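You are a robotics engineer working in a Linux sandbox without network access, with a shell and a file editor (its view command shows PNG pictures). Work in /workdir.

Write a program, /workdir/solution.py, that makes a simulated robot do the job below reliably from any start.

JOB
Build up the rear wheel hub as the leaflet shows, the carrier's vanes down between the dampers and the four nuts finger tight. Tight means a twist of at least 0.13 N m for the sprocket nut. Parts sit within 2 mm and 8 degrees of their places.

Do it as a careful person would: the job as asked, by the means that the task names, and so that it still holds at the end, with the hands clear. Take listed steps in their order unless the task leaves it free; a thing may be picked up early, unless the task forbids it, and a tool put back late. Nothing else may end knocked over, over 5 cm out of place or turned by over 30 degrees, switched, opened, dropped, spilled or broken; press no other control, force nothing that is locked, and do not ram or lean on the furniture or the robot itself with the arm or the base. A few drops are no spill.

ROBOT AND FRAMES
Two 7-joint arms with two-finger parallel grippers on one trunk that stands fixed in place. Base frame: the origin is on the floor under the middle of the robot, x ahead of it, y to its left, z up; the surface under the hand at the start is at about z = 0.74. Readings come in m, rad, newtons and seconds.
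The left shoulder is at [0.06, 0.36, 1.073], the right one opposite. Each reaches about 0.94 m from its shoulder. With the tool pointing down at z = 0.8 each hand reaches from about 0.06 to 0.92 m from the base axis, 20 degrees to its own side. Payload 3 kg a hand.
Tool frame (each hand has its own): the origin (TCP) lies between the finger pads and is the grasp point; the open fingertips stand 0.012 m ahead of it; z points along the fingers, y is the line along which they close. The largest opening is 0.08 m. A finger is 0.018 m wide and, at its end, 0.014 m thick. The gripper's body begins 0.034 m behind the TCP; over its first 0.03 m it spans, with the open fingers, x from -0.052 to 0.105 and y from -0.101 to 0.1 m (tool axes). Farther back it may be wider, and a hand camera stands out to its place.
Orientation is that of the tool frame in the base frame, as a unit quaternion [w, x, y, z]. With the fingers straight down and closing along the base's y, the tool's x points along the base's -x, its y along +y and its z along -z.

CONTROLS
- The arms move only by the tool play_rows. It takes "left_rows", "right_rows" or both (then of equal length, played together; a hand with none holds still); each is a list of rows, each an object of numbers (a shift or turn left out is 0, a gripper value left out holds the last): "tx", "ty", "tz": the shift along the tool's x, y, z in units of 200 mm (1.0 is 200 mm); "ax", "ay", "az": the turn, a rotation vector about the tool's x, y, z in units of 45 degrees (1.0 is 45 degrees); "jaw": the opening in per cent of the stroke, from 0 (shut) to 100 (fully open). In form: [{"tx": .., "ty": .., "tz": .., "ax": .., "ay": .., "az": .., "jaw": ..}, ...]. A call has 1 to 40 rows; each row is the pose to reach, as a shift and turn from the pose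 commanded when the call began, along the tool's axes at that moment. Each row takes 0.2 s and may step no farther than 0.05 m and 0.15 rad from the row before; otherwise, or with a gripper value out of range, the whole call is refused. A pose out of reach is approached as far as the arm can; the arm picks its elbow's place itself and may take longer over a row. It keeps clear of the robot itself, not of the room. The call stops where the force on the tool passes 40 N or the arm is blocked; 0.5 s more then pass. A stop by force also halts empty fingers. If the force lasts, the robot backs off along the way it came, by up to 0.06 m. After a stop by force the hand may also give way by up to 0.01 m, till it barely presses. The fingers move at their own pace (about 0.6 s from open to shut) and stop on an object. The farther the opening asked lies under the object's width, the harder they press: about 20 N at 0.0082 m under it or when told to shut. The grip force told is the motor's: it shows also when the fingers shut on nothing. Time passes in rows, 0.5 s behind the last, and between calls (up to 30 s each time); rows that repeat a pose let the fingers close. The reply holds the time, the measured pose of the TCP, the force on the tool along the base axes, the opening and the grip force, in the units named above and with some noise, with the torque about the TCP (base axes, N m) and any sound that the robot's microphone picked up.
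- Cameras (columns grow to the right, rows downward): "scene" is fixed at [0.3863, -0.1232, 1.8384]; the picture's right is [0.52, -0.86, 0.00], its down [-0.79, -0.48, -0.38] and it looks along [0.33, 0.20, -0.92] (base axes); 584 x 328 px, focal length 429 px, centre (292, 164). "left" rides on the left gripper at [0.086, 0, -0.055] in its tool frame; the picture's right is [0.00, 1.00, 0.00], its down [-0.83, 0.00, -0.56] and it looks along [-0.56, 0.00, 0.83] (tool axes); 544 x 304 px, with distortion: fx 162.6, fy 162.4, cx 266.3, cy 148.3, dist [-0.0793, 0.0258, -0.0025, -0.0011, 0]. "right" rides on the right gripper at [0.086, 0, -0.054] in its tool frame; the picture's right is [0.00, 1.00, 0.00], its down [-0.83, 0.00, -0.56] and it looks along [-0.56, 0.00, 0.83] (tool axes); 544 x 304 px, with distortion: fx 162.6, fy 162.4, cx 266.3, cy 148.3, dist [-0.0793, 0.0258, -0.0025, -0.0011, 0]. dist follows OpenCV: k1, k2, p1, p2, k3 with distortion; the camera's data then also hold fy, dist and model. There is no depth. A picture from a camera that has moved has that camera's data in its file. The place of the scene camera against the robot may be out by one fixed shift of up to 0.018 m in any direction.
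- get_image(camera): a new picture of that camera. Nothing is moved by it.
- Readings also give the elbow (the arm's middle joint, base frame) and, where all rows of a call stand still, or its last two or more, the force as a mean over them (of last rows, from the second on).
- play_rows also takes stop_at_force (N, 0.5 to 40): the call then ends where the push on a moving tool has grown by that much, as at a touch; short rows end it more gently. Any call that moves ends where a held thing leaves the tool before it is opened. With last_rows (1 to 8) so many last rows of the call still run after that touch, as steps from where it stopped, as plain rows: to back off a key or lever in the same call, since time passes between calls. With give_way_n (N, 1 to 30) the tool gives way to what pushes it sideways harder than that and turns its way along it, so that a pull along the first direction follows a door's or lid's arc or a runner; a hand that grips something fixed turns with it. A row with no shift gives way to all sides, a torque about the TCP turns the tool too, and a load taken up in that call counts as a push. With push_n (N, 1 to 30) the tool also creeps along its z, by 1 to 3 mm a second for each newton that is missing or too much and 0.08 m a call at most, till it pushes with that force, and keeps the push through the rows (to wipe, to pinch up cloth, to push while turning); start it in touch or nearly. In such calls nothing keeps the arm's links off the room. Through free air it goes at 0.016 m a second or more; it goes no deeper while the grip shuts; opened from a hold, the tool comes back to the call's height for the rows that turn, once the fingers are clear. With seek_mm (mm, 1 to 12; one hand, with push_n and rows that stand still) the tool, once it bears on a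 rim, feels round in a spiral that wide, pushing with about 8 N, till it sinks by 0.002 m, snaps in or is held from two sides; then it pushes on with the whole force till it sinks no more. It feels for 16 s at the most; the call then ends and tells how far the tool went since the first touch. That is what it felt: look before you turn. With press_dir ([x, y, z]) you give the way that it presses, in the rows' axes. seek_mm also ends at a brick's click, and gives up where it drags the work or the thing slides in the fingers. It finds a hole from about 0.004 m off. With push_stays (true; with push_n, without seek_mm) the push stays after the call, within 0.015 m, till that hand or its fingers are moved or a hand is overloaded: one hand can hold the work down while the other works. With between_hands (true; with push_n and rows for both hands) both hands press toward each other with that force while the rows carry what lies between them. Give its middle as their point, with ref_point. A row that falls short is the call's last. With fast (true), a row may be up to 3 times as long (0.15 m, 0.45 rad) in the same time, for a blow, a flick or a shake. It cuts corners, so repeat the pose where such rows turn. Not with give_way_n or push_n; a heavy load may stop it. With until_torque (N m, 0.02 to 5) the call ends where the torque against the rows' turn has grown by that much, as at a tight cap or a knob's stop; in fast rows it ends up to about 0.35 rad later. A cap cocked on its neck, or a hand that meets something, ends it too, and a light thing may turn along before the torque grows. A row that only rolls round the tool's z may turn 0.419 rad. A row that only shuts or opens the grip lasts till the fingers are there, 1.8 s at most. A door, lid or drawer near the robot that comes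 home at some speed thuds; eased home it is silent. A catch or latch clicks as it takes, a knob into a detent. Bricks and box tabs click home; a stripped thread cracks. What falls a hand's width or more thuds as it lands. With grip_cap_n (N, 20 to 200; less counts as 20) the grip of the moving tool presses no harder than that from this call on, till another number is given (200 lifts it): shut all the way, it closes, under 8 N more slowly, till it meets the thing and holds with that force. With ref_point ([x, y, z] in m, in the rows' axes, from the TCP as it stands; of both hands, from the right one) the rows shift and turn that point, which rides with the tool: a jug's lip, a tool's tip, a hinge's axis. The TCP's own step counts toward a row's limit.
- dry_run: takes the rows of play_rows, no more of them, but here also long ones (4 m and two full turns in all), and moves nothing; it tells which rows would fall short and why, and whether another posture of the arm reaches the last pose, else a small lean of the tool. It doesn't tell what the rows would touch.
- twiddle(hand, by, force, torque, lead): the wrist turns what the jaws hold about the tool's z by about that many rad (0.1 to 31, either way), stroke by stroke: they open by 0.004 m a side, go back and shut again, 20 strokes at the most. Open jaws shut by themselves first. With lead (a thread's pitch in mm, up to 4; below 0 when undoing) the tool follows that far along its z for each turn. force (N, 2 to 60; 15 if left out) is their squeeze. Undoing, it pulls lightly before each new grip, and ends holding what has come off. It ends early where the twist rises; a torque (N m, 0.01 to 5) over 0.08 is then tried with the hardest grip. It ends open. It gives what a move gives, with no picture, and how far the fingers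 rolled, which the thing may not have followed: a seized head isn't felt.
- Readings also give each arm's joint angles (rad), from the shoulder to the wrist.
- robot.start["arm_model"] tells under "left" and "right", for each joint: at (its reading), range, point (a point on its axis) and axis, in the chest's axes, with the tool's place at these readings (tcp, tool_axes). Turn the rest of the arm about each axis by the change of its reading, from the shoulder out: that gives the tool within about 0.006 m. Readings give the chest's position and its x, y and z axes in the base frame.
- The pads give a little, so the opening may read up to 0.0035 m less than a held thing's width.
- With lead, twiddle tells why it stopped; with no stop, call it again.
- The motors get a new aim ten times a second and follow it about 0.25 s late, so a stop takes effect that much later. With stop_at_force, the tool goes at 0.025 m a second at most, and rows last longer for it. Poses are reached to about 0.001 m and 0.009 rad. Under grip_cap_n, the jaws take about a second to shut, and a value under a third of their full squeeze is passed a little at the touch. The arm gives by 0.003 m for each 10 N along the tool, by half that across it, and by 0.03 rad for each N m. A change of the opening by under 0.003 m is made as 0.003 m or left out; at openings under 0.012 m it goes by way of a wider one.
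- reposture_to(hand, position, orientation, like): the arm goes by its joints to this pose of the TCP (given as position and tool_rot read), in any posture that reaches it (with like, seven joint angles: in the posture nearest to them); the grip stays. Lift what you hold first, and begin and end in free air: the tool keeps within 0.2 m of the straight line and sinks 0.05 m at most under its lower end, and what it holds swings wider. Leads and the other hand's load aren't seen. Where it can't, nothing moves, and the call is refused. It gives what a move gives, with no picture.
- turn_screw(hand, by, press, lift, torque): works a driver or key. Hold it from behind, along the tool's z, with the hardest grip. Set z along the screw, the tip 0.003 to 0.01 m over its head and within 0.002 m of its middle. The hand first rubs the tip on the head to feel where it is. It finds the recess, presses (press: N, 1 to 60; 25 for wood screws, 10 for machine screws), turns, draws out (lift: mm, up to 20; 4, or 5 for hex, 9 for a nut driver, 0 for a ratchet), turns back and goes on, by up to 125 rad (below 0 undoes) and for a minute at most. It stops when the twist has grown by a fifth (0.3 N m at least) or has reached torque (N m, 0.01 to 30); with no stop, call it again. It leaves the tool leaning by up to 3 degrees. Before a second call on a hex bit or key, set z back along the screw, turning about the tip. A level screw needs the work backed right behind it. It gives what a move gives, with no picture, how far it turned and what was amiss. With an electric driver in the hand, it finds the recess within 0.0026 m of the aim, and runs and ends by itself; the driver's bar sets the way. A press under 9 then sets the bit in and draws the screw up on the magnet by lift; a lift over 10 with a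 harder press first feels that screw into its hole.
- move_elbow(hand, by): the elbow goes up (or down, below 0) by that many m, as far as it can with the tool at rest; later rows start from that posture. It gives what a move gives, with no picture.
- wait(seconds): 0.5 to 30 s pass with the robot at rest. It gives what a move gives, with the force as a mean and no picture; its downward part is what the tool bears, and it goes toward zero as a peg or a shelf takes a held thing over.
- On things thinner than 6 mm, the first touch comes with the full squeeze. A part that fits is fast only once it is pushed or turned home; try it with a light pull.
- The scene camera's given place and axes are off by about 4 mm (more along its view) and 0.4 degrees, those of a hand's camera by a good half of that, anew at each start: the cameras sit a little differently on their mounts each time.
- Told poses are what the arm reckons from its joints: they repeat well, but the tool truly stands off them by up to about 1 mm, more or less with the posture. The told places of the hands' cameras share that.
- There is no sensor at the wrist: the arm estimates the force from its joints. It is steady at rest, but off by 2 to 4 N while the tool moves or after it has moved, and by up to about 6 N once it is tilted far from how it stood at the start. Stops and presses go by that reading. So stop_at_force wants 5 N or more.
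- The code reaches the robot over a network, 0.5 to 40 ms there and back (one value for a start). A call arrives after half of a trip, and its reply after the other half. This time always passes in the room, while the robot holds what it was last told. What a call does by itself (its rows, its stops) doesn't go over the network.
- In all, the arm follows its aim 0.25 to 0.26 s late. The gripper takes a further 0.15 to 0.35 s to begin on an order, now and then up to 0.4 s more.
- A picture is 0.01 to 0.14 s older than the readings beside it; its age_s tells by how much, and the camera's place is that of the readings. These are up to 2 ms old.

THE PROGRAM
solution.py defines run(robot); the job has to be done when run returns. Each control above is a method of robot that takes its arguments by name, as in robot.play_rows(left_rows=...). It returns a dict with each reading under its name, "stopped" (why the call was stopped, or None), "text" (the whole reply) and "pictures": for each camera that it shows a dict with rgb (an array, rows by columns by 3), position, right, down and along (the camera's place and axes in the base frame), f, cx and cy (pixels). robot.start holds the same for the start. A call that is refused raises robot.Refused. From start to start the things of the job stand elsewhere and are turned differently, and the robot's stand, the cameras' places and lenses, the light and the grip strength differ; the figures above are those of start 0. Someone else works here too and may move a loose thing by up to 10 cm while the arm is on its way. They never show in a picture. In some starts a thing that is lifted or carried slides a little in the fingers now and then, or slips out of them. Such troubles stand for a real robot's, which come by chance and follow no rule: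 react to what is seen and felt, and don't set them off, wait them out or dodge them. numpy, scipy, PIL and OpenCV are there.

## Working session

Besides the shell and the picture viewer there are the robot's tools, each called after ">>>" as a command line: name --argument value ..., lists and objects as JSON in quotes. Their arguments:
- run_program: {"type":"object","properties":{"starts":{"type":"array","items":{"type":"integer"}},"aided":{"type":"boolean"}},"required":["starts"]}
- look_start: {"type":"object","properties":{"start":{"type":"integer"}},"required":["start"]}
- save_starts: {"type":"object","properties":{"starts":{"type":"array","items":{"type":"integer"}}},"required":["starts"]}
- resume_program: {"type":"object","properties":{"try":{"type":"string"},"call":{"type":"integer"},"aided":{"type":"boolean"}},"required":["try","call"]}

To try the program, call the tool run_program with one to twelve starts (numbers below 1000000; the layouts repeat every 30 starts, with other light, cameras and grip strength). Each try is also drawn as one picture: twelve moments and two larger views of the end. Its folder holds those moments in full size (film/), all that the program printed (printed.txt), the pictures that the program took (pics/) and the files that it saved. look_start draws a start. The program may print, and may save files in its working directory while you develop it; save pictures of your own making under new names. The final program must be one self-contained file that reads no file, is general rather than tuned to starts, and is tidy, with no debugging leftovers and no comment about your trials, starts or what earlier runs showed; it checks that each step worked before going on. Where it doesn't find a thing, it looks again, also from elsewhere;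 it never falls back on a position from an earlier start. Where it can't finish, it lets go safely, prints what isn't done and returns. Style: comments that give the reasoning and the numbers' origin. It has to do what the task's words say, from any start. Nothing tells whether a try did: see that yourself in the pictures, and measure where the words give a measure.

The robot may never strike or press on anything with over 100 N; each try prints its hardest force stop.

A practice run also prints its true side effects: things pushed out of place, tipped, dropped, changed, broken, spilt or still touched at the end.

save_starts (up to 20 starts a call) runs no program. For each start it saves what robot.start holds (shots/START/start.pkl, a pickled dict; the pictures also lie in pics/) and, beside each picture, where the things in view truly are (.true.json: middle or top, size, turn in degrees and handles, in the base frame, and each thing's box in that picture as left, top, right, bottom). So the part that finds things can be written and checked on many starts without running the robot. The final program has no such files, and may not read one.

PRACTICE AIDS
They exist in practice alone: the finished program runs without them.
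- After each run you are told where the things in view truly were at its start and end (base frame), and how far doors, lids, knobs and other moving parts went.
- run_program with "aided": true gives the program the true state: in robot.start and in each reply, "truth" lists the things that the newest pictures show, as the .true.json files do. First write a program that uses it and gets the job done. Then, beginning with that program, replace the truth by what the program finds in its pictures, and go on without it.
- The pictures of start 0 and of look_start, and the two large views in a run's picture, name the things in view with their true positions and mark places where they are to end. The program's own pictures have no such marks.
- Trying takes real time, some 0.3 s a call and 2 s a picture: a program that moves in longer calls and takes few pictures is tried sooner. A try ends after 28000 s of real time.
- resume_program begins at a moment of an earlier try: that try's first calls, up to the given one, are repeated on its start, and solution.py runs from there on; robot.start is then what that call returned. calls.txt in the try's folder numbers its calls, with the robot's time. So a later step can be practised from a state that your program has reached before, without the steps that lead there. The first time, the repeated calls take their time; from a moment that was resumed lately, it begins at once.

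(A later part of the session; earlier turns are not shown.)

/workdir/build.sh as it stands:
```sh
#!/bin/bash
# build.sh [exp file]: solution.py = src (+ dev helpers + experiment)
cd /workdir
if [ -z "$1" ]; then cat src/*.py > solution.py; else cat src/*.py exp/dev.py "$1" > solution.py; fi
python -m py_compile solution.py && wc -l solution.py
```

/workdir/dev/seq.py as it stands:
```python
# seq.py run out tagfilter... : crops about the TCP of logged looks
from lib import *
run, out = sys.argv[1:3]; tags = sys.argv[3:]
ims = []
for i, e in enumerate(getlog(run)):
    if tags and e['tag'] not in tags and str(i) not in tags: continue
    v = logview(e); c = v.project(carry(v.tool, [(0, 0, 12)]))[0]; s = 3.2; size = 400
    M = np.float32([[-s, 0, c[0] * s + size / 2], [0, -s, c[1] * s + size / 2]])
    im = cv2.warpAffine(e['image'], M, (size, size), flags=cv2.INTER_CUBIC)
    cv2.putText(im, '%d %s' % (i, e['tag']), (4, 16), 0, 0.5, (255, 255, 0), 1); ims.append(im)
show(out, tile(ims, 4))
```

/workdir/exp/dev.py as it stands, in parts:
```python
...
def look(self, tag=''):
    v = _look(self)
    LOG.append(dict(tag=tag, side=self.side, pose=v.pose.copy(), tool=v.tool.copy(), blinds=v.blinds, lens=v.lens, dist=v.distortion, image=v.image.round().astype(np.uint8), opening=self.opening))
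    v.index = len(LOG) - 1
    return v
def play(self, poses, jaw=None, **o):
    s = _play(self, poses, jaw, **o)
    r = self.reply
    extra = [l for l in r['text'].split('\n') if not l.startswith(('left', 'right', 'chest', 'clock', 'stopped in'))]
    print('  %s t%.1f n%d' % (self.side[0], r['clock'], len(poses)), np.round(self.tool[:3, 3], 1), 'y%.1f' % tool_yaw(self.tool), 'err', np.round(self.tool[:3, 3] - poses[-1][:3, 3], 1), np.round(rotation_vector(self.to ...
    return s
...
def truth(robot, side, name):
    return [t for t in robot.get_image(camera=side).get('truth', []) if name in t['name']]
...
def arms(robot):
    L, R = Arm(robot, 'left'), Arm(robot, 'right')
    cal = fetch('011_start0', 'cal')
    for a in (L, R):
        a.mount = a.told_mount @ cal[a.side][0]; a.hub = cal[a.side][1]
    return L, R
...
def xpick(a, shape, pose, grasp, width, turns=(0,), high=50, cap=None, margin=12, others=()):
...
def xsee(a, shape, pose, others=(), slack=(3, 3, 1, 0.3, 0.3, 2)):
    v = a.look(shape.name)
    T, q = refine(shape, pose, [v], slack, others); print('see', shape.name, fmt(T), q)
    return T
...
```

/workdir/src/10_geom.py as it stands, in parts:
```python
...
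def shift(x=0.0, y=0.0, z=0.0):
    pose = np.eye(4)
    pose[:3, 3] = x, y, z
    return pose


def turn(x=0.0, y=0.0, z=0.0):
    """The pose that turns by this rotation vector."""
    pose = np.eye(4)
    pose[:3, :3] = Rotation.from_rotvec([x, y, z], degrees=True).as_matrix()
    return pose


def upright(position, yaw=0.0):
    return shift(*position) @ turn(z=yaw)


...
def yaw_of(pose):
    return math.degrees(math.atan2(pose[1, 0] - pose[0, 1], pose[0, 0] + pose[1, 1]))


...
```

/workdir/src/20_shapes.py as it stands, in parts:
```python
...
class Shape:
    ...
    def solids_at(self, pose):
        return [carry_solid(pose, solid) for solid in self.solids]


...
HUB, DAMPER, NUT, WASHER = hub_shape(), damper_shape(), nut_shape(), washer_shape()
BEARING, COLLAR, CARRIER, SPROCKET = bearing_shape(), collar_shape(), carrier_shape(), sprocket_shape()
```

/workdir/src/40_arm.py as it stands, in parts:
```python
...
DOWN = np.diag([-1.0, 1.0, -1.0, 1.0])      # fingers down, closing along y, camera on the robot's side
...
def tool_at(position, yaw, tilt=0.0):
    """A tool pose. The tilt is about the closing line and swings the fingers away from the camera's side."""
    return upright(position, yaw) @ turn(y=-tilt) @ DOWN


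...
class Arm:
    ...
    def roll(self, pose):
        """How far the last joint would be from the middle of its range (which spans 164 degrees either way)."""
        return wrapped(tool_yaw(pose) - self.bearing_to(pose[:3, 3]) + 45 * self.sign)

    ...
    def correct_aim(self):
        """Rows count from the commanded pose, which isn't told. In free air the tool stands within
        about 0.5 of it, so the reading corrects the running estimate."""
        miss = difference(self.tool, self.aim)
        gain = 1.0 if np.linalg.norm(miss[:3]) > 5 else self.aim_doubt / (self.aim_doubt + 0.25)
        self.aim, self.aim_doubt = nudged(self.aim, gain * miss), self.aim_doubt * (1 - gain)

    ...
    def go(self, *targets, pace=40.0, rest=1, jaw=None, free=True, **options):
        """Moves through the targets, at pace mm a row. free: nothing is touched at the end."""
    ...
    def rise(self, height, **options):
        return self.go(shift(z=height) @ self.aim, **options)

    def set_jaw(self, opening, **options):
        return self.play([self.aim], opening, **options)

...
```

>>> resume_program --try "017_start0" --call 653 --aided true

```text
start 0: the program ran to its end; ended at 994 s after 46 calls; force stops 0; side effects: none; picture: runs/018_start0/film.png
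truly, at the start (base frame, m): rear wheel hub middle [0.833, 0.059, 0.803], turned -89.0 degrees; wheel bearing middle [0.635, -0.308, 0.751], turned -4.0 degrees; rubber damper middle [0.627, 0.447, 0.756], turned 0.0 degrees; rubber damper middle [0.627, 0.379, 0.756], turned -6.0 degrees; rubber damper middle [0.627, 0.311, 0.756], turned 7.0 degrees; rubber damper middle [0.627, 0.243, 0.756], turned -2.0 degrees; rubber damper middle [0.695, 0.447, 0.756], turned 0.0 degrees; rubber damper middle [0.695, 0.379, 0.756], turned -6.0 degrees; rubber damper middle [0.695, 0.311, 0.756], turned 7.0 degrees; rubber damper middle [0.695, 0.243, 0.756], turned -2.0 degrees; sprocket carrier middle [0.676, -0.152, 0.767], turned -90.0 degrees; gold sprocket middle [0.805, -0.284, 0.767], turned -90.0 degrees; steel washer middle [0.825, 0.435, 0.753], turned -90.0 degrees; steel washer middle [0.825, 0.375, 0.753], turned -90.0 degrees; steel washer middle [0.825, 0.315, 0.753], turned -90.0 degrees; steel washer middle [0.825, 0.255, 0.753], turned -90.0 degrees
truly, at the end (base frame, m): rear wheel hub middle [0.68, 0.063, 0.803], turned -89.0 degrees; rubber damper middle [0.664, 0.021, 0.804], turned -111.0 degrees; rubber damper middle [0.639, 0.045, 0.804], turned -156.0 degrees; sprocket carrier middle [0.68, 0.063, 0.823], turned -90.0 degrees; gold sprocket middle [0.68, 0.063, 0.827], turned -90.0 degrees; steel washer middle [0.68, 0.008, 0.831], turned -90.0 degrees; steel washer middle [0.625, 0.063, 0.831], turned -91.0 degrees; steel washer middle [0.68, 0.117, 0.831], turned -91.0 degrees; steel washer middle [0.733, 0.063, 0.831], turned -91.0 degrees; blue axle collar middle [0.912, -0.254, 0.747], turned -160.0 degrees; sprocket nut middle [0.763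, 0.435, 0.749], turned -90.0 degrees; sprocket nut middle [0.763, 0.375, 0.749], turned -90.0 degrees; sprocket nut middle [0.68, 0.117, 0.838], turned 12.0 degrees; green damper tray middle [0.725, 0.345, 0.747], turned -90.0 degrees; beige sprocket tray middle [0.75, -0.226, 0.755], turned -90.0 degrees; rear hub leaflet middle [1.053, 0.003, 0.873], turned -90.0 degrees
que asked for ['fingers rolled: 18.605', 'strokes: 8', 'stopped: the twist at the wrist rose to the torque asked for'] ['stopped', 'text', 'clock', 'fingers rolled', 'strokes', 'truth', 'pictures']
[{'name': 'sprocket nut', 'centre': [0.763, 0.435, 0.749], 'size': [0.017, 0.02, 0.011], 'yaw': -90.0, 'tilt': 0, 'foot_top_z': [0.744, 0.755]}, {'name': 'sprocket nut', 'centre': [0.763, 0.375, 0.749], 'size': [0.017, 0.02, 0.011], 'yaw': -90.0, 'tilt': 0, 'foot_top_z': [0.744, 0.755]}, {'name': 'sprocket nut', 'centre': [0.77, 0.333, 0.749], 'size': [0.017, 0.02, 0.011], 'yaw': 0.0, 'tilt': 0, 'foot_top_z': [0.744, 0.755]}, {'name': 'sprocket nut', 'centre': [0.679, 0.117, 0.838], 'size': [0.017, 0.02, 0.011], 'yaw': 16.0, 'tilt': 0, 'foot_top_z': [0.833, 0.844]}]
TW {'by': 31, 'lead': 1.5, 'torque': 0.2} dt 60.8 [678.9 115.7 852. ] y-137.8 dz 0.90 F [-0.8 -1.3  0.1] op 26.2 None ['fingers rolled: 5.934', 'strokes: 9'] ['stopped', 'text', 'clock', 'fingers rolled', 'strokes', 'truth', 'pictures']
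[{'name': 'sprocket nut', 'centre': [0.763, 0.435, 0.749], 'size': [0.017, 0.02, 0.011], 'yaw': -90.0, 'tilt': 0, 'foot_top_z': [0.744, 0.755]}, {'name': 'sprocket nut', 'centre': [0.763, 0.375, 0.749], 'size': [0.017, 0.02, 0.011], 'yaw': -90.0, 'tilt': 0, 'foot_top_z': [0.744, 0.755]}, {'name': 'sprocket nut', 'centre': [0.77, 0.333, 0.749], 'size': [0.017, 0.02, 0.011], 'yaw': 0.0, 'tilt': 0, 'foot_top_z': [0.744, 0.755]}, {'name': 'sprocket nut', 'centre': [0.68, 0.117, 0.838], 'size': [0.017, 0.02, 0.011], 'yaw': 13.0, 'tilt': 0, 'foot_top_z': [0.833, 0.844]}]
TW {'by': 31, 'lead': 1.5, 'torque': 0.2} dt 11.4 [679.1 115.7 852.1] y-140.3 dz 0.10 F [-0.6 -0.7 -0.8] op 26.5 the twist at the wrist rose to the torque asked for ['fingers rolled: 0.035', 'strokes: 2', 'stopped: the twist at the wrist rose to the torque asked for'] ['stopped', 'text', 'clock', 'fingers rolled', 'strokes', 'truth', 'pictures']
[{'name': 'sprocket nut', 'centre': [0.763, 0.435, 0.749], 'size': [0.017, 0.02, 0.011], 'yaw': -90.0, 'tilt': 0, 'foot_top_z': [0.744, 0.755]}, {'name': 'sprocket nut', 'centre': [0.763, 0.375, 0.749], 'size': [0.017, 0.02, 0.011], 'yaw': -90.0, 'tilt': 0, 'foot_top_z': [0.744, 0.755]}, {'name': 'sprocket nut', 'centre': [0.77, 0.333, 0.749], 'size': [0.017, 0.02, 0.011], 'yaw': 0.0, 'tilt': 0, 'foot_top_z': [0.744, 0.755]}, {'name': 'sprocket nut', 'centre': [0.68, 0.117, 0.838], 'size': [0.017, 0.02, 0.011], 'yaw': 12.0, 'tilt': 0, 'foot_top_z': [0.833, 0.844]}]
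```

```bash
cd /workdir; sed -e "s/{'name': 'sprocket nut', 'centre': \[0.7[^}]*},\? \?//g" runs/018_start0/printed.txt | cut -c1-330; cat runs/018_start0/calls.txt | tail -22; cd dev; python seq.py 018 ../tmp/a.png
```

```text
  l t757.2 n8 [751.9 265.6 899.9] y-0.1 err [ 0.6 -0.4 -0.1] [ 0.  -0.3 -0.1] F [-0.1 -0.1 -1.2] op 32.1/0   
  l t758.7 n5 [790.9 266.8 798.3] y-0.2 err [-0.4  0.8 -0.2] [-0.1  0.2 -0.2] F [-1.4 -1.7 -0.5] op 79.9/0   
far [751.12 266.09 754.99] yaw -14.09 lean [-0.03 -0.03] 1.0
  l t760.2 n4 [751.  265.9 783.9] y-14.0 err [-0.1 -0.2  0.4] [-0.   0.   0.1] F [-1.1 -1.1  0.9] op 32.7/0   
near [751.28 265.85 754.85] yaw -13.28 lean [-0.01 -0.03]
both [751.01 266.01 755.16] yaw -13.00 lean [-0.03 -0.07] 1.0
  l t761.7 n4 [751.7 266.2 758.9] y-13.0 err [0.7 0.2 0.2] [ 0. -0.  0.] F [-0.5 -1.7  0.9] op 32.7/0   
  l t762.4 n1 [751.  265.4 758.9] y-13.0 err [ 0.5 -0.5  0.4] [ 0. -0.  0.] F [-0.5 -1.6  0.9] op 32.7/0   
  l t763.1 n1 [750.5 266.5 757.8] y-13.0 err [-0.   0.  -0.5] [ 0.  -0.   0.1] F [-0.1 -1.5  0.9] op 32.7/0   
  l t763.9 n1 [750.8 265.5 759. ] y-13.0 err [-0.2 -0.5 -0.1] [ 0.  -0.   0.1] F [-0.2 -1.6  0.8] op 32.7/0   
  l t764.6 n1 [751.7 266.  758.9] y-13.0 err [ 0.5 -0.5  0.1] [ 0.  -0.   0.1] F [-0.4 -1.4  0.7] op 32.7/0   
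  l t765.3 n1 [751.2 266.9 759. ] y-13.0 err [0.6 0.4 0.5] [ 0.  -0.   0.2] F [-0.3 -1.3  0.6] op 32.7/0   
  l t766.4 n1 [750.7 266.8 758.9] y-13.0 err [0.1 0.3 0.4] [ 0.  -0.   0.2] F [ 0.  -1.4  0.2] op 16.5/21   
held [ 0.48 -0.71 -3.74] yaw -0.03 lean [0. 0.]
  l t767.8 n4 [750.5 266.9 783.6] y-13.0 err [-0.1  0.4  0.1] [ 0.  -0.   0.2] F [ 0.1 -1.6  1.7] op 16.5/20   
in hand [ 0.66 -0.31 -3.79] yaw -0.08 lean [ 0.01 -0.15] 1.0
  l t769.2 n4 [751.  266.4 899.2] y-13.0 err [ 0.5 -0.3  0.6] [ 0.  -0.   0.1] F [-0.2 -0.7 -0.8] op 16.5/19   
in hand [ 0.68 -0.27 -3.81] yaw 0.07 lean [-0.07 -0.42] 1.0
  l t771.2 n7 [677.8 115.9 892.5] y-0.3 err [-1.  -0.3 -0.1] [-0.2  0.2 -0.3] F [ 0.5 -1.  -0.3] op 16.5/20   
see sprocket [678.62  61.97 829.15] yaw 0.63 lean [-0.01  0.03] 0.6848484848484848
  l t772.8 n5 [678.4 116.6 862. ] y0.1 err [ 0.4  0.5 -0.4] [ 0.1 -0.2  0.1] F [ 0.2 -1.  -0.4] op 16.5/20   
  l t773.5 n1 [677.5 115.9 862.2] y0.1 err [-0.3  0.1 -0.4] [ 0.2 -0.4  0.2] F [ 0.5 -0.6 -0.2] op 16.5/20   
  l t774.2 n1 [678.8 115.4 862. ] y0.1 err [ 0.5 -0.5 -0.7] [-0.  -0.1  0.3] F [ 0.7 -1.  -1.1] op 16.5/20   
  l t775.0 n1 [677.3 116.5 863.1] y-0.5 err [-0.2 -0.1  0. ] [ 0.1 -0.4 -0.2] F [ 0.4 -0.5 -1.5] op 16.5/20   
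  l t775.7 n1 [677.7 116.4 862.8] y0.1 err [-0.6  0.2  0.5] [-0.2 -0.1 -0. ] F [ 0.  -0.4 -1.1] op 16.5/20   
  l t776.4 n1 [678.5 116.2 862.4] y0.1 err [-0.1  0.4  0.5] [ 0.3 -0.1  0.1] F [-0.5 -0.3 -0.8] op 16.5/20   
  l t778.4 n9 [678.2 116.1 856.3] y0.1 err [0.2 0.  5.6] [0.5 0.  0.1] F [-0.1  0.1  0.5] op 16.5/20 {'stop_at_force': 6} stopped in row 7 (left hand): the force on the tool changed by as much as was asked; the commanded pose now li 
  l t780.0 n5 [678.3 116.1 856.2] y0.1 err [ 0.1 -0.   0.1] [ 0.  -0.1 -0. ] F [-3.7  1.8  9.6] op 16.5/20 {'push_n': 10}  
nut top over sprocket 23.548498532897952
[{'name': 'sprocket nut', 'centre': [0.68, 0.117, 0.847], 'size': [0.017, 0.02, 0.011], 'yaw': 30.0, 'tilt': 0, 'foot_top_z': [0.842, 0.853]}]
TW {'by': 6.3, 'lead': 1.5} dt 18.6 [678.8 116.1 854.5] y179.3 dz -1.70 F [-2.3 -1.7  0. ] op 26.7 None ['fingers rolled: 6.301', 'strokes: 3'] ['stopped', 'text', 'clock', 'fingers rolled', 'strokes', 'truth', 'pictures']
[{'name': 'sprocket nut', 'centre': [0.679, 0.117, 0.846], 'size': [0.017, 0.02, 0.011], 'yaw': 29.0, 'tilt': 0, 'foot_top_z': [0.84, 0.851]}]
TW {'by': 12.6, 'lead': 1.5} dt 47.7 [677.5 115.9 852.8] y176.7 dz -1.70 F [-0.3 -0.6  1.1] op 26.7 None ['fingers rolled: 12.601', 'strokes: 5'] ['stopped', 'text', 'clock', 'fingers rolled', 'strokes', 'truth', 'pictures']
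[{'name': 'sprocket nut', 'centre': [0.678, 0.117, 0.843], 'size': [0.017, 0.02, 0.011], 'yaw': 27.0, 'tilt': 0, 'foot_top_z': [0.837, 0.848]}]
TW {'by': 31, 'lead': 1.5, 'torque': 0.2} dt 75.5 [677.9 115.7 851.1] y-135.4 dz -1.70 F [-0.6 -1.6 -0.2] op 27.3 the twist at the wrist rose to the torque asked for ['fingers rolled: 18.605', 'strokes: 8', 'stopped: the twist at the wrist rose to the torque asked for'] ['stopped', 'text', 'clock', 'fingers rolled', 'strokes', '
[{'name': 'sprocket nut', 'centre': [0.679, 0.117, 0.838], 'size': [0.017, 0.02, 0.011], 'yaw': 16.0, 'tilt': 0, 'foot_top_z': [0.833, 0.844]}]
TW {'by': 31, 'lead': 1.5, 'torque': 0.2} dt 60.8 [678.9 115.7 852. ] y-137.8 dz 0.90 F [-0.8 -1.3  0.1] op 26.2 None ['fingers rolled: 5.934', 'strokes: 9'] ['stopped', 'text', 'clock', 'fingers rolled', 'strokes', 'truth', 'pictures']
[{'name': 'sprocket nut', 'centre': [0.68, 0.117, 0.838], 'size': [0.017, 0.02, 0.011], 'yaw': 13.0, 'tilt': 0, 'foot_top_z': [0.833, 0.844]}]
TW {'by': 31, 'lead': 1.5, 'torque': 0.2} dt 11.4 [679.1 115.7 852.1] y-140.3 dz 0.10 F [-0.6 -0.7 -0.8] op 26.5 the twist at the wrist rose to the torque asked for ['fingers rolled: 0.035', 'strokes: 2', 'stopped: the twist at the wrist rose to the torque asked for'] ['stopped', 'text', 'clock', 'fingers rolled', 'strokes', 'tr
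[{'name': 'sprocket nut', 'centre': [0.68, 0.117, 0.838], 'size': [0.017, 0.02, 0.011], 'yaw': 12.0, 'tilt': 0, 'foot_top_z': [0.833, 0.844]}]
678 776.4 s play_rows
679 776.5 s get_image
680 778.4 s play_rows
681 778.5 s get_image
682 780.0 s play_rows
683 780.0 s get_image
684 780.1 s get_image
685 798.6 s twiddle
686 798.6 s get_image
687 798.7 s get_image
688 846.3 s twiddle
689 846.3 s get_image
690 846.4 s get_image
691 921.8 s twiddle
692 921.8 s get_image
693 921.8 s get_image
694 982.6 s twiddle
695 982.6 s get_image
696 982.6 s get_image
697 994.0 s twiddle
698 994.1 s get_image
699 994.1 s get_image
```

View /workdir/tmp/a.png

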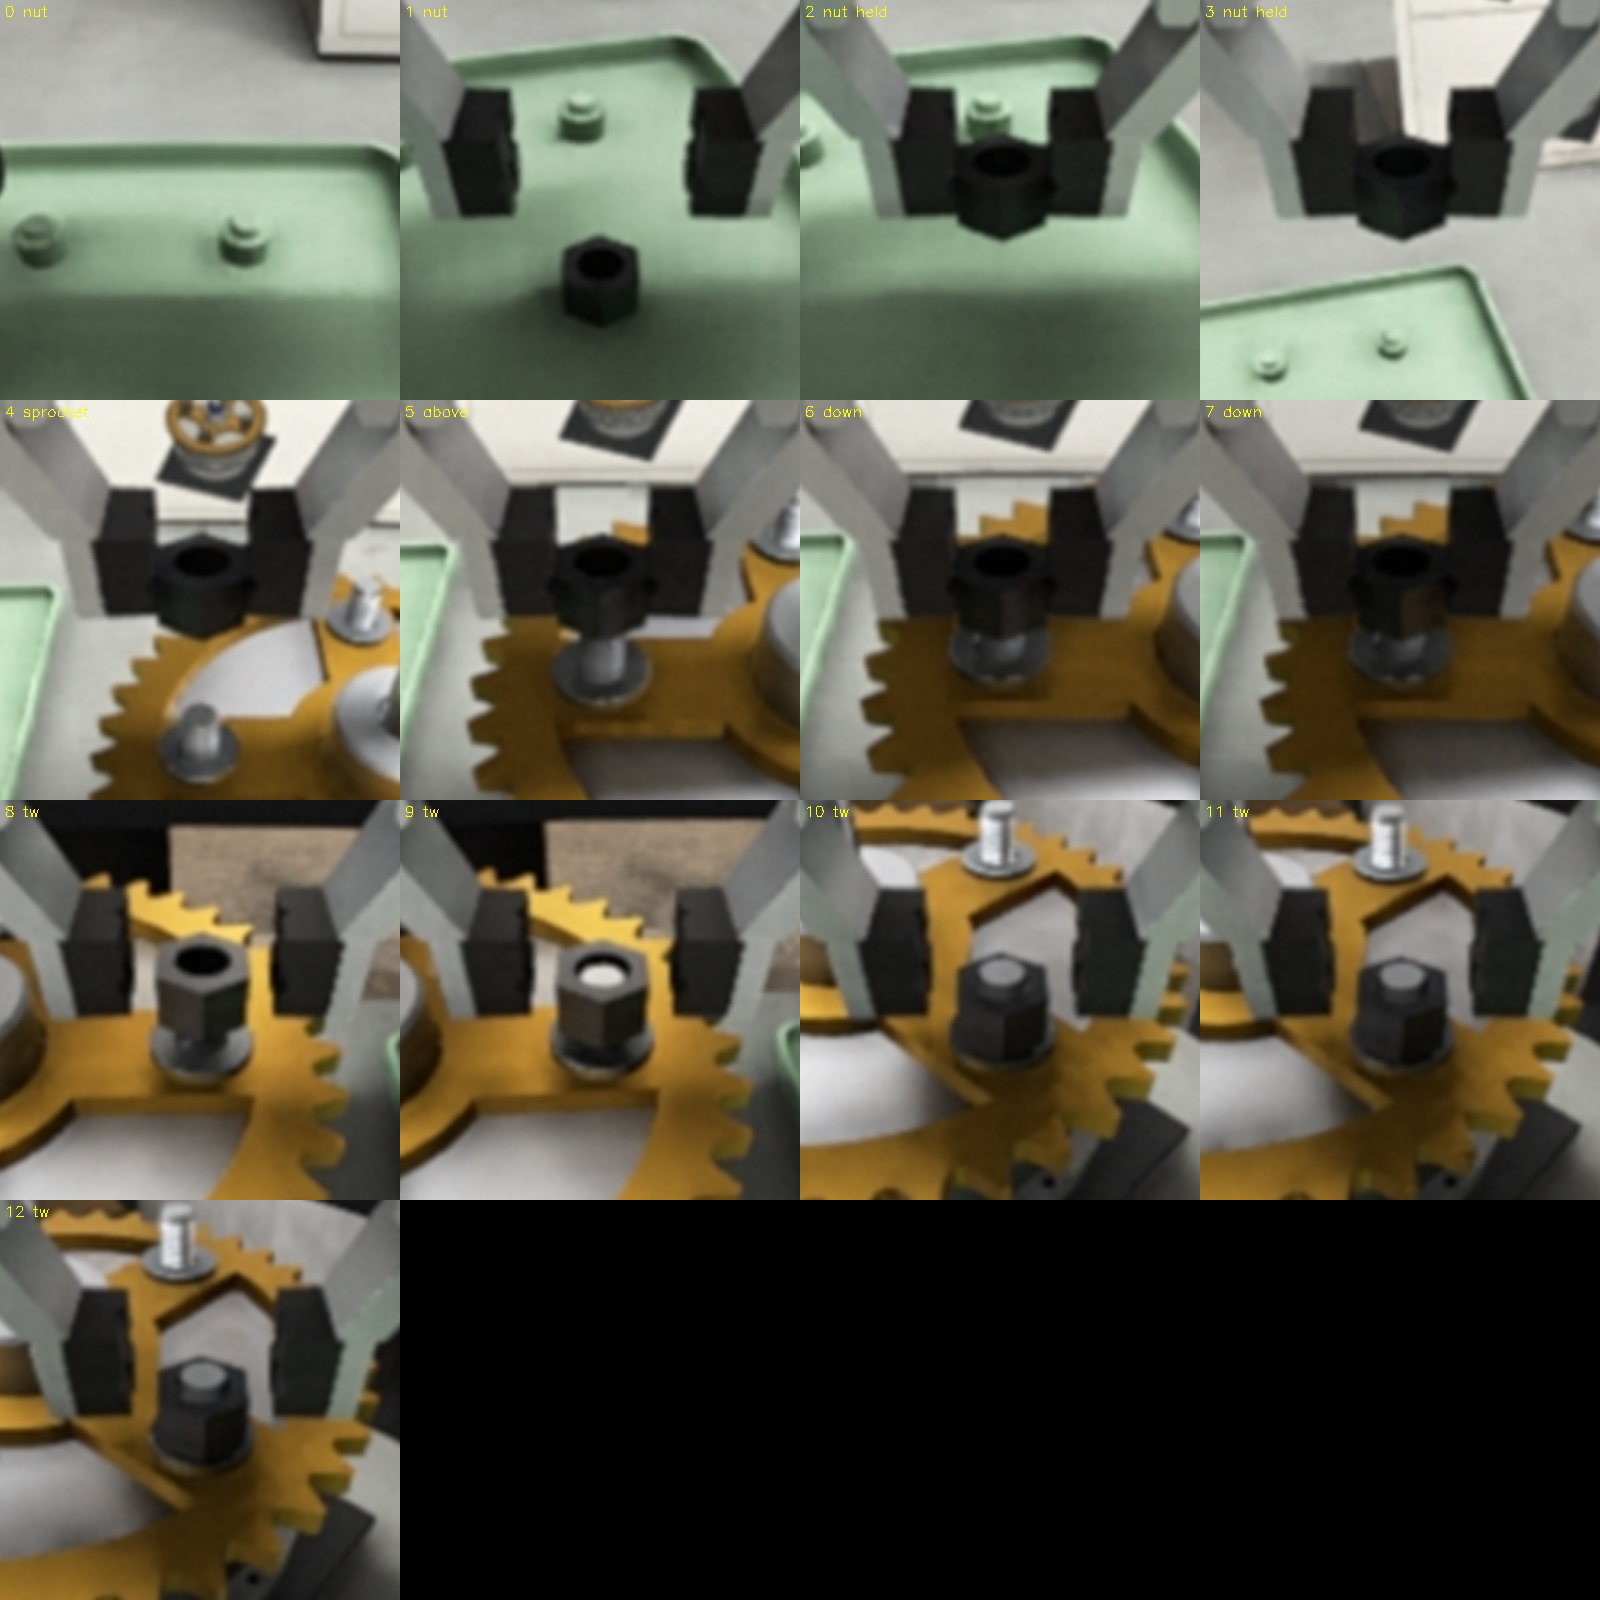

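```bash
cd /workdir; sed -i "s/'F', self.force, 'op/'F', self.force, 'T', r[self.side + '_wrist_torque'], 'op/" exp/dev.py; cat > exp/e9.py <<'EOF'
def nuts(robot):
    print([(t['name'][9:], t['centre'], t['yaw']) for t in truth(robot, 'left', 'sprocket') if t['centre'][2] > 0.825])
def spin(a, angle, sink, step=23.5, **o):
    n = math.ceil(abs(angle) / step)
    return a.play([a.aim @ shift(z=sink * i / n) @ turn(z=angle * i / n) for i in range(1, n + 1)], **o)
def body_(robot):
    L, R = arms(robot)
    car = upright((679.0, 62.1, L.hub[2, 3] + 16.5), 0.0)
    spr = car @ shift(z=6)
    L.rise(50)
    for k, (x, y) in enumerate(((769.4, 332),)):
        L.go(tool_at((x, y, 900), 0))
        h = 3.5
        held = xpick(L, NUT, upright((x, y, 755), 0), tool_at((0, 0, h), 0), 17, turns=range(-30, 30, 5), high=40, margin=8)
        L.rise(115)
        def over(z, yaw=45): return upright((spr @ turn(z=90 * k) @ shift(54.1, 0, z))[:3, 3], yaw) @ shift(z=h) @ DOWN
        L.go(over(60), rest=2)
        spr = xsee(L, SPROCKET, spr, CARRIER.solids_at(car)[1:], slack=(3, 3, 0.3, 0.3, 0.3, 2))
        spr = upright(spr[:3, 3], yaw_of(spr))
        L.go(over(15.7 + 11 + 3), pace=10)
        s = L.go(over(18), pace=1.5, stop_at_force=6)
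        print('nut top over sprocket', L.tool[2, 3] - h - spr[2, 3], L.roll(L.tool))
        L.go(over(22.5), free=False)
        z = 23.5
        for i in range(8):
            spin(L, 240, 1.0, until_torque=0.1); z -= 1
            print(L.joints)
            L.set_jaw(25)
            spin(L, -240, 0)
            L.correct_aim(); L.go(over(z), rest=0)
            L.set_jaw(0)
            if i in (0, 3, 7): nuts(robot)
        for i in range(3):
            s = spin(L, 60, 0.25, step=8, until_torque=0.1)
            if s: break
        nuts(robot)
        L.play([L.aim] * 2)
        for i in range(12):
            L.play([L.aim @ turn(z=2)] * 3)
            if i % 3 == 2: nuts(robot)
        L.set_jaw(28); L.play([L.aim] * 2); L.look(); nuts(robot)
EOF
./build.sh exp/e9.py
```

```text
680 solution.py
```

>>> resume_program --try "018_start0" --call 699 --aided true

```text
start 0: the program ran to its end; ended at 1097 s after 87 calls; force stops 0; side effects: none; picture: runs/019_start0/film.png
truly, at the start (base frame, m): rear wheel hub middle [0.833, 0.059, 0.803], turned -89.0 degrees; wheel bearing middle [0.635, -0.308, 0.751], turned -4.0 degrees; rubber damper middle [0.627, 0.447, 0.756], turned 0.0 degrees; rubber damper middle [0.627, 0.379, 0.756], turned -6.0 degrees; rubber damper middle [0.627, 0.311, 0.756], turned 7.0 degrees; rubber damper middle [0.627, 0.243, 0.756], turned -2.0 degrees; rubber damper middle [0.695, 0.447, 0.756], turned 0.0 degrees; rubber damper middle [0.695, 0.379, 0.756], turned -6.0 degrees; rubber damper middle [0.695, 0.311, 0.756], turned 7.0 degrees; rubber damper middle [0.695, 0.243, 0.756], turned -2.0 degrees; sprocket carrier middle [0.676, -0.152, 0.767], turned -90.0 degrees; gold sprocket middle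 [0.805, -0.284, 0.767], turned -90.0 degrees; steel washer middle [0.825, 0.435, 0.753], turned -90.0 degrees; steel washer middle [0.825, 0.375, 0.753], turned -90.0 degrees; steel washer middle [0.825, 0.315, 0.753], turned -90.0 degrees; steel washer middle [0.825, 0.255, 0.753], turned -90.0 degrees
truly, at the end (base frame, m): rear wheel hub middle [0.68, 0.063, 0.803], turned -89.0 degrees; rubber damper middle [0.664, 0.021, 0.804], turned -111.0 degrees; rubber damper middle [0.639, 0.045, 0.804], turned -156.0 degrees; sprocket carrier middle [0.68, 0.063, 0.823], turned -90.0 degrees; gold sprocket middle [0.68, 0.063, 0.827], turned -90.0 degrees; steel washer middle [0.68, 0.009, 0.831], turned -90.0 degrees; steel washer middle [0.626, 0.063, 0.831], turned -91.0 degrees; steel washer middle [0.679, 0.117, 0.831], turned -91.0 degrees; steel washer middle [0.733, 0.063, 0.831], turned -90.0 degrees; blue axle collar middle [0.912, -0.254, 0.747], turned -160.0 degrees; sprocket nut middle [0.763, 0.435, 0.749], turned -90.0 degrees; sprocket nut middle [0.763, 0.375, 0.749], turned -90.0 degrees; sprocket nut middle [0.734, 0.063, 0.843], turned 89.0 degrees; sprocket nut middle [0.68, 0.117, 0.838], turned 12.0 degrees; beige sprocket tray middle [0.75, -0.226, 0.755], turned -90.0 degrees; green damper tray middle [0.725, 0.345, 0.747], turned -90.0 degrees
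F [-0.4 -0.1  0.5] T [0.13, -0.06, -0.18] op 18.9/20   
  l t1082.4 n3 [733.8  62.1 849.2] y111.9 err [0.  0.  0.2] [-0.1  0.1 -0.1] F [-0.2 -0.7  0.5] T [0.19, 0.04, -0.13] op 18.9/20   
  l t1083.6 n3 [733.8  62.1 849.2] y110.1 err [0.  0.  0.2] [-0.1  0.1  0.2] F [ 0.2 -0.3  0.4] T [0.15, 0.02, -0.16] op 18.9/20   
  l t1084.7 n3 [733.7  62.1 849.2] y107.8 err [-0.1  0.   0.2] [-0.1  0.1 -0.1] F [ 0.1 -0.3 -0.6] T [0.22, 0.04, -0.14] op 18.9/20   
[('cket', [0.68, 0.063, 0.827], -90.0), ('nut', [0.734, 0.063, 0.843], 107.0), ('nut', [0.68, 0.117, 0.838], 12.0)]
  l t1085.8 n3 [733.7  62.1 849.2] y106.2 err [-0.1  0.   0.2] [-0.1  0.1  0.2] F [-0.4 -0.2 -0.6] T [0.17, 0.04, -0.18] op 18.9/20   
  l t1087.0 n3 [733.7  62.1 849.1] y104.1 err [-0.1  0.   0.1] [-0.   0.2  0.2] F [-0.5  0.3 -0.4] T [0.02, 0.03, -0.1] op 18.9/20   
  l t1088.1 n3 [733.7  62.1 849.1] y101.9 err [-0.1  0.   0.1] [0.  0.2 0. ] F [-0.5  0.4  0.2] T [0.15, 0.1, -0.08] op 18.9/20   
[('cket', [0.68, 0.063, 0.827], -90.0), ('nut', [0.734, 0.063, 0.843], 101.0), ('nut', [0.68, 0.117, 0.838], 12.0)]
  l t1089.3 n3 [733.7  62.1 849.1] y99.8 err [-0.1  0.   0.1] [ 0.   0.2 -0.1] F [-1.6 -0.1 -0.1] T [0.11, -0.13, -0.18] op 18.9/20   
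  l t1090.4 n3 [733.7  62.1 849.1] y98.0 err [-0.1  0.   0.1] [0.  0.3 0.1] F [-1.4 -0.4 -0.5] T [0.14, -0.12, -0.19] op 18.9/20   
  l t1091.5 n3 [733.7  62.1 849.1] y96.2 err [-0.1  0.   0.1] [0.  0.3 0.2] F [-1.6  0.2  0.1] T [0.03, -0.08, -0.2] op 18.9/20   
[('cket', [0.68, 0.063, 0.827], -90.0), ('nut', [0.734, 0.063, 0.843], 95.0), ('nut', [0.68, 0.117, 0.838], 12.0)]
  l t1092.7 n3 [733.7  62.1 849.1] y94.1 err [-0.1  0.   0.1] [0.  0.3 0.2] F [-1.   0.1  0.2] T [-0.05, 0.01, -0.29] op 18.9/20   
  l t1093.8 n3 [733.7  62.1 849.1] y91.9 err [-0.1  0.   0.1] [0.1 0.2 0. ] F [-1.3  0.2 -0.3] T [0.02, -0.03, -0.29] op 18.9/21   
  l t1094.9 n3 [733.7  62.1 849.1] y89.8 err [-0.1  0.   0.1] [ 0.1  0.2 -0.1] F [-0.7 -0.1 -0.3] T [-0.05, -0.02, -0.25] op 18.9/20   
[('cket', [0.68, 0.063, 0.827], -90.0), ('nut', [0.734, 0.063, 0.843], 89.0), ('nut', [0.68, 0.117, 0.838], 12.0)]
  l t1096.4 n1 [733.7  62.1 849.1] y89.8 err [-0.1  0.   0.1] [ 0.1  0.2 -0.1] F [-0.6 -0.2 -0.3] T [-0.03, -0.02, -0.24] op 28.1/0   
  l t1097.3 n2 [733.7  62.1 849.1] y89.8 err [-0.1  0.   0.1] [ 0.1  0.2 -0.1] F [-0.6 -0.2 -0.3] T [-0.03, -0.03, -0.23] op 28.1/0   
[('cket', [0.68, 0.063, 0.827], -90.0), ('nut', [0.734, 0.063, 0.843], 89.0), ('nut', [0.68, 0.117, 0.838], 12.0)]
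```

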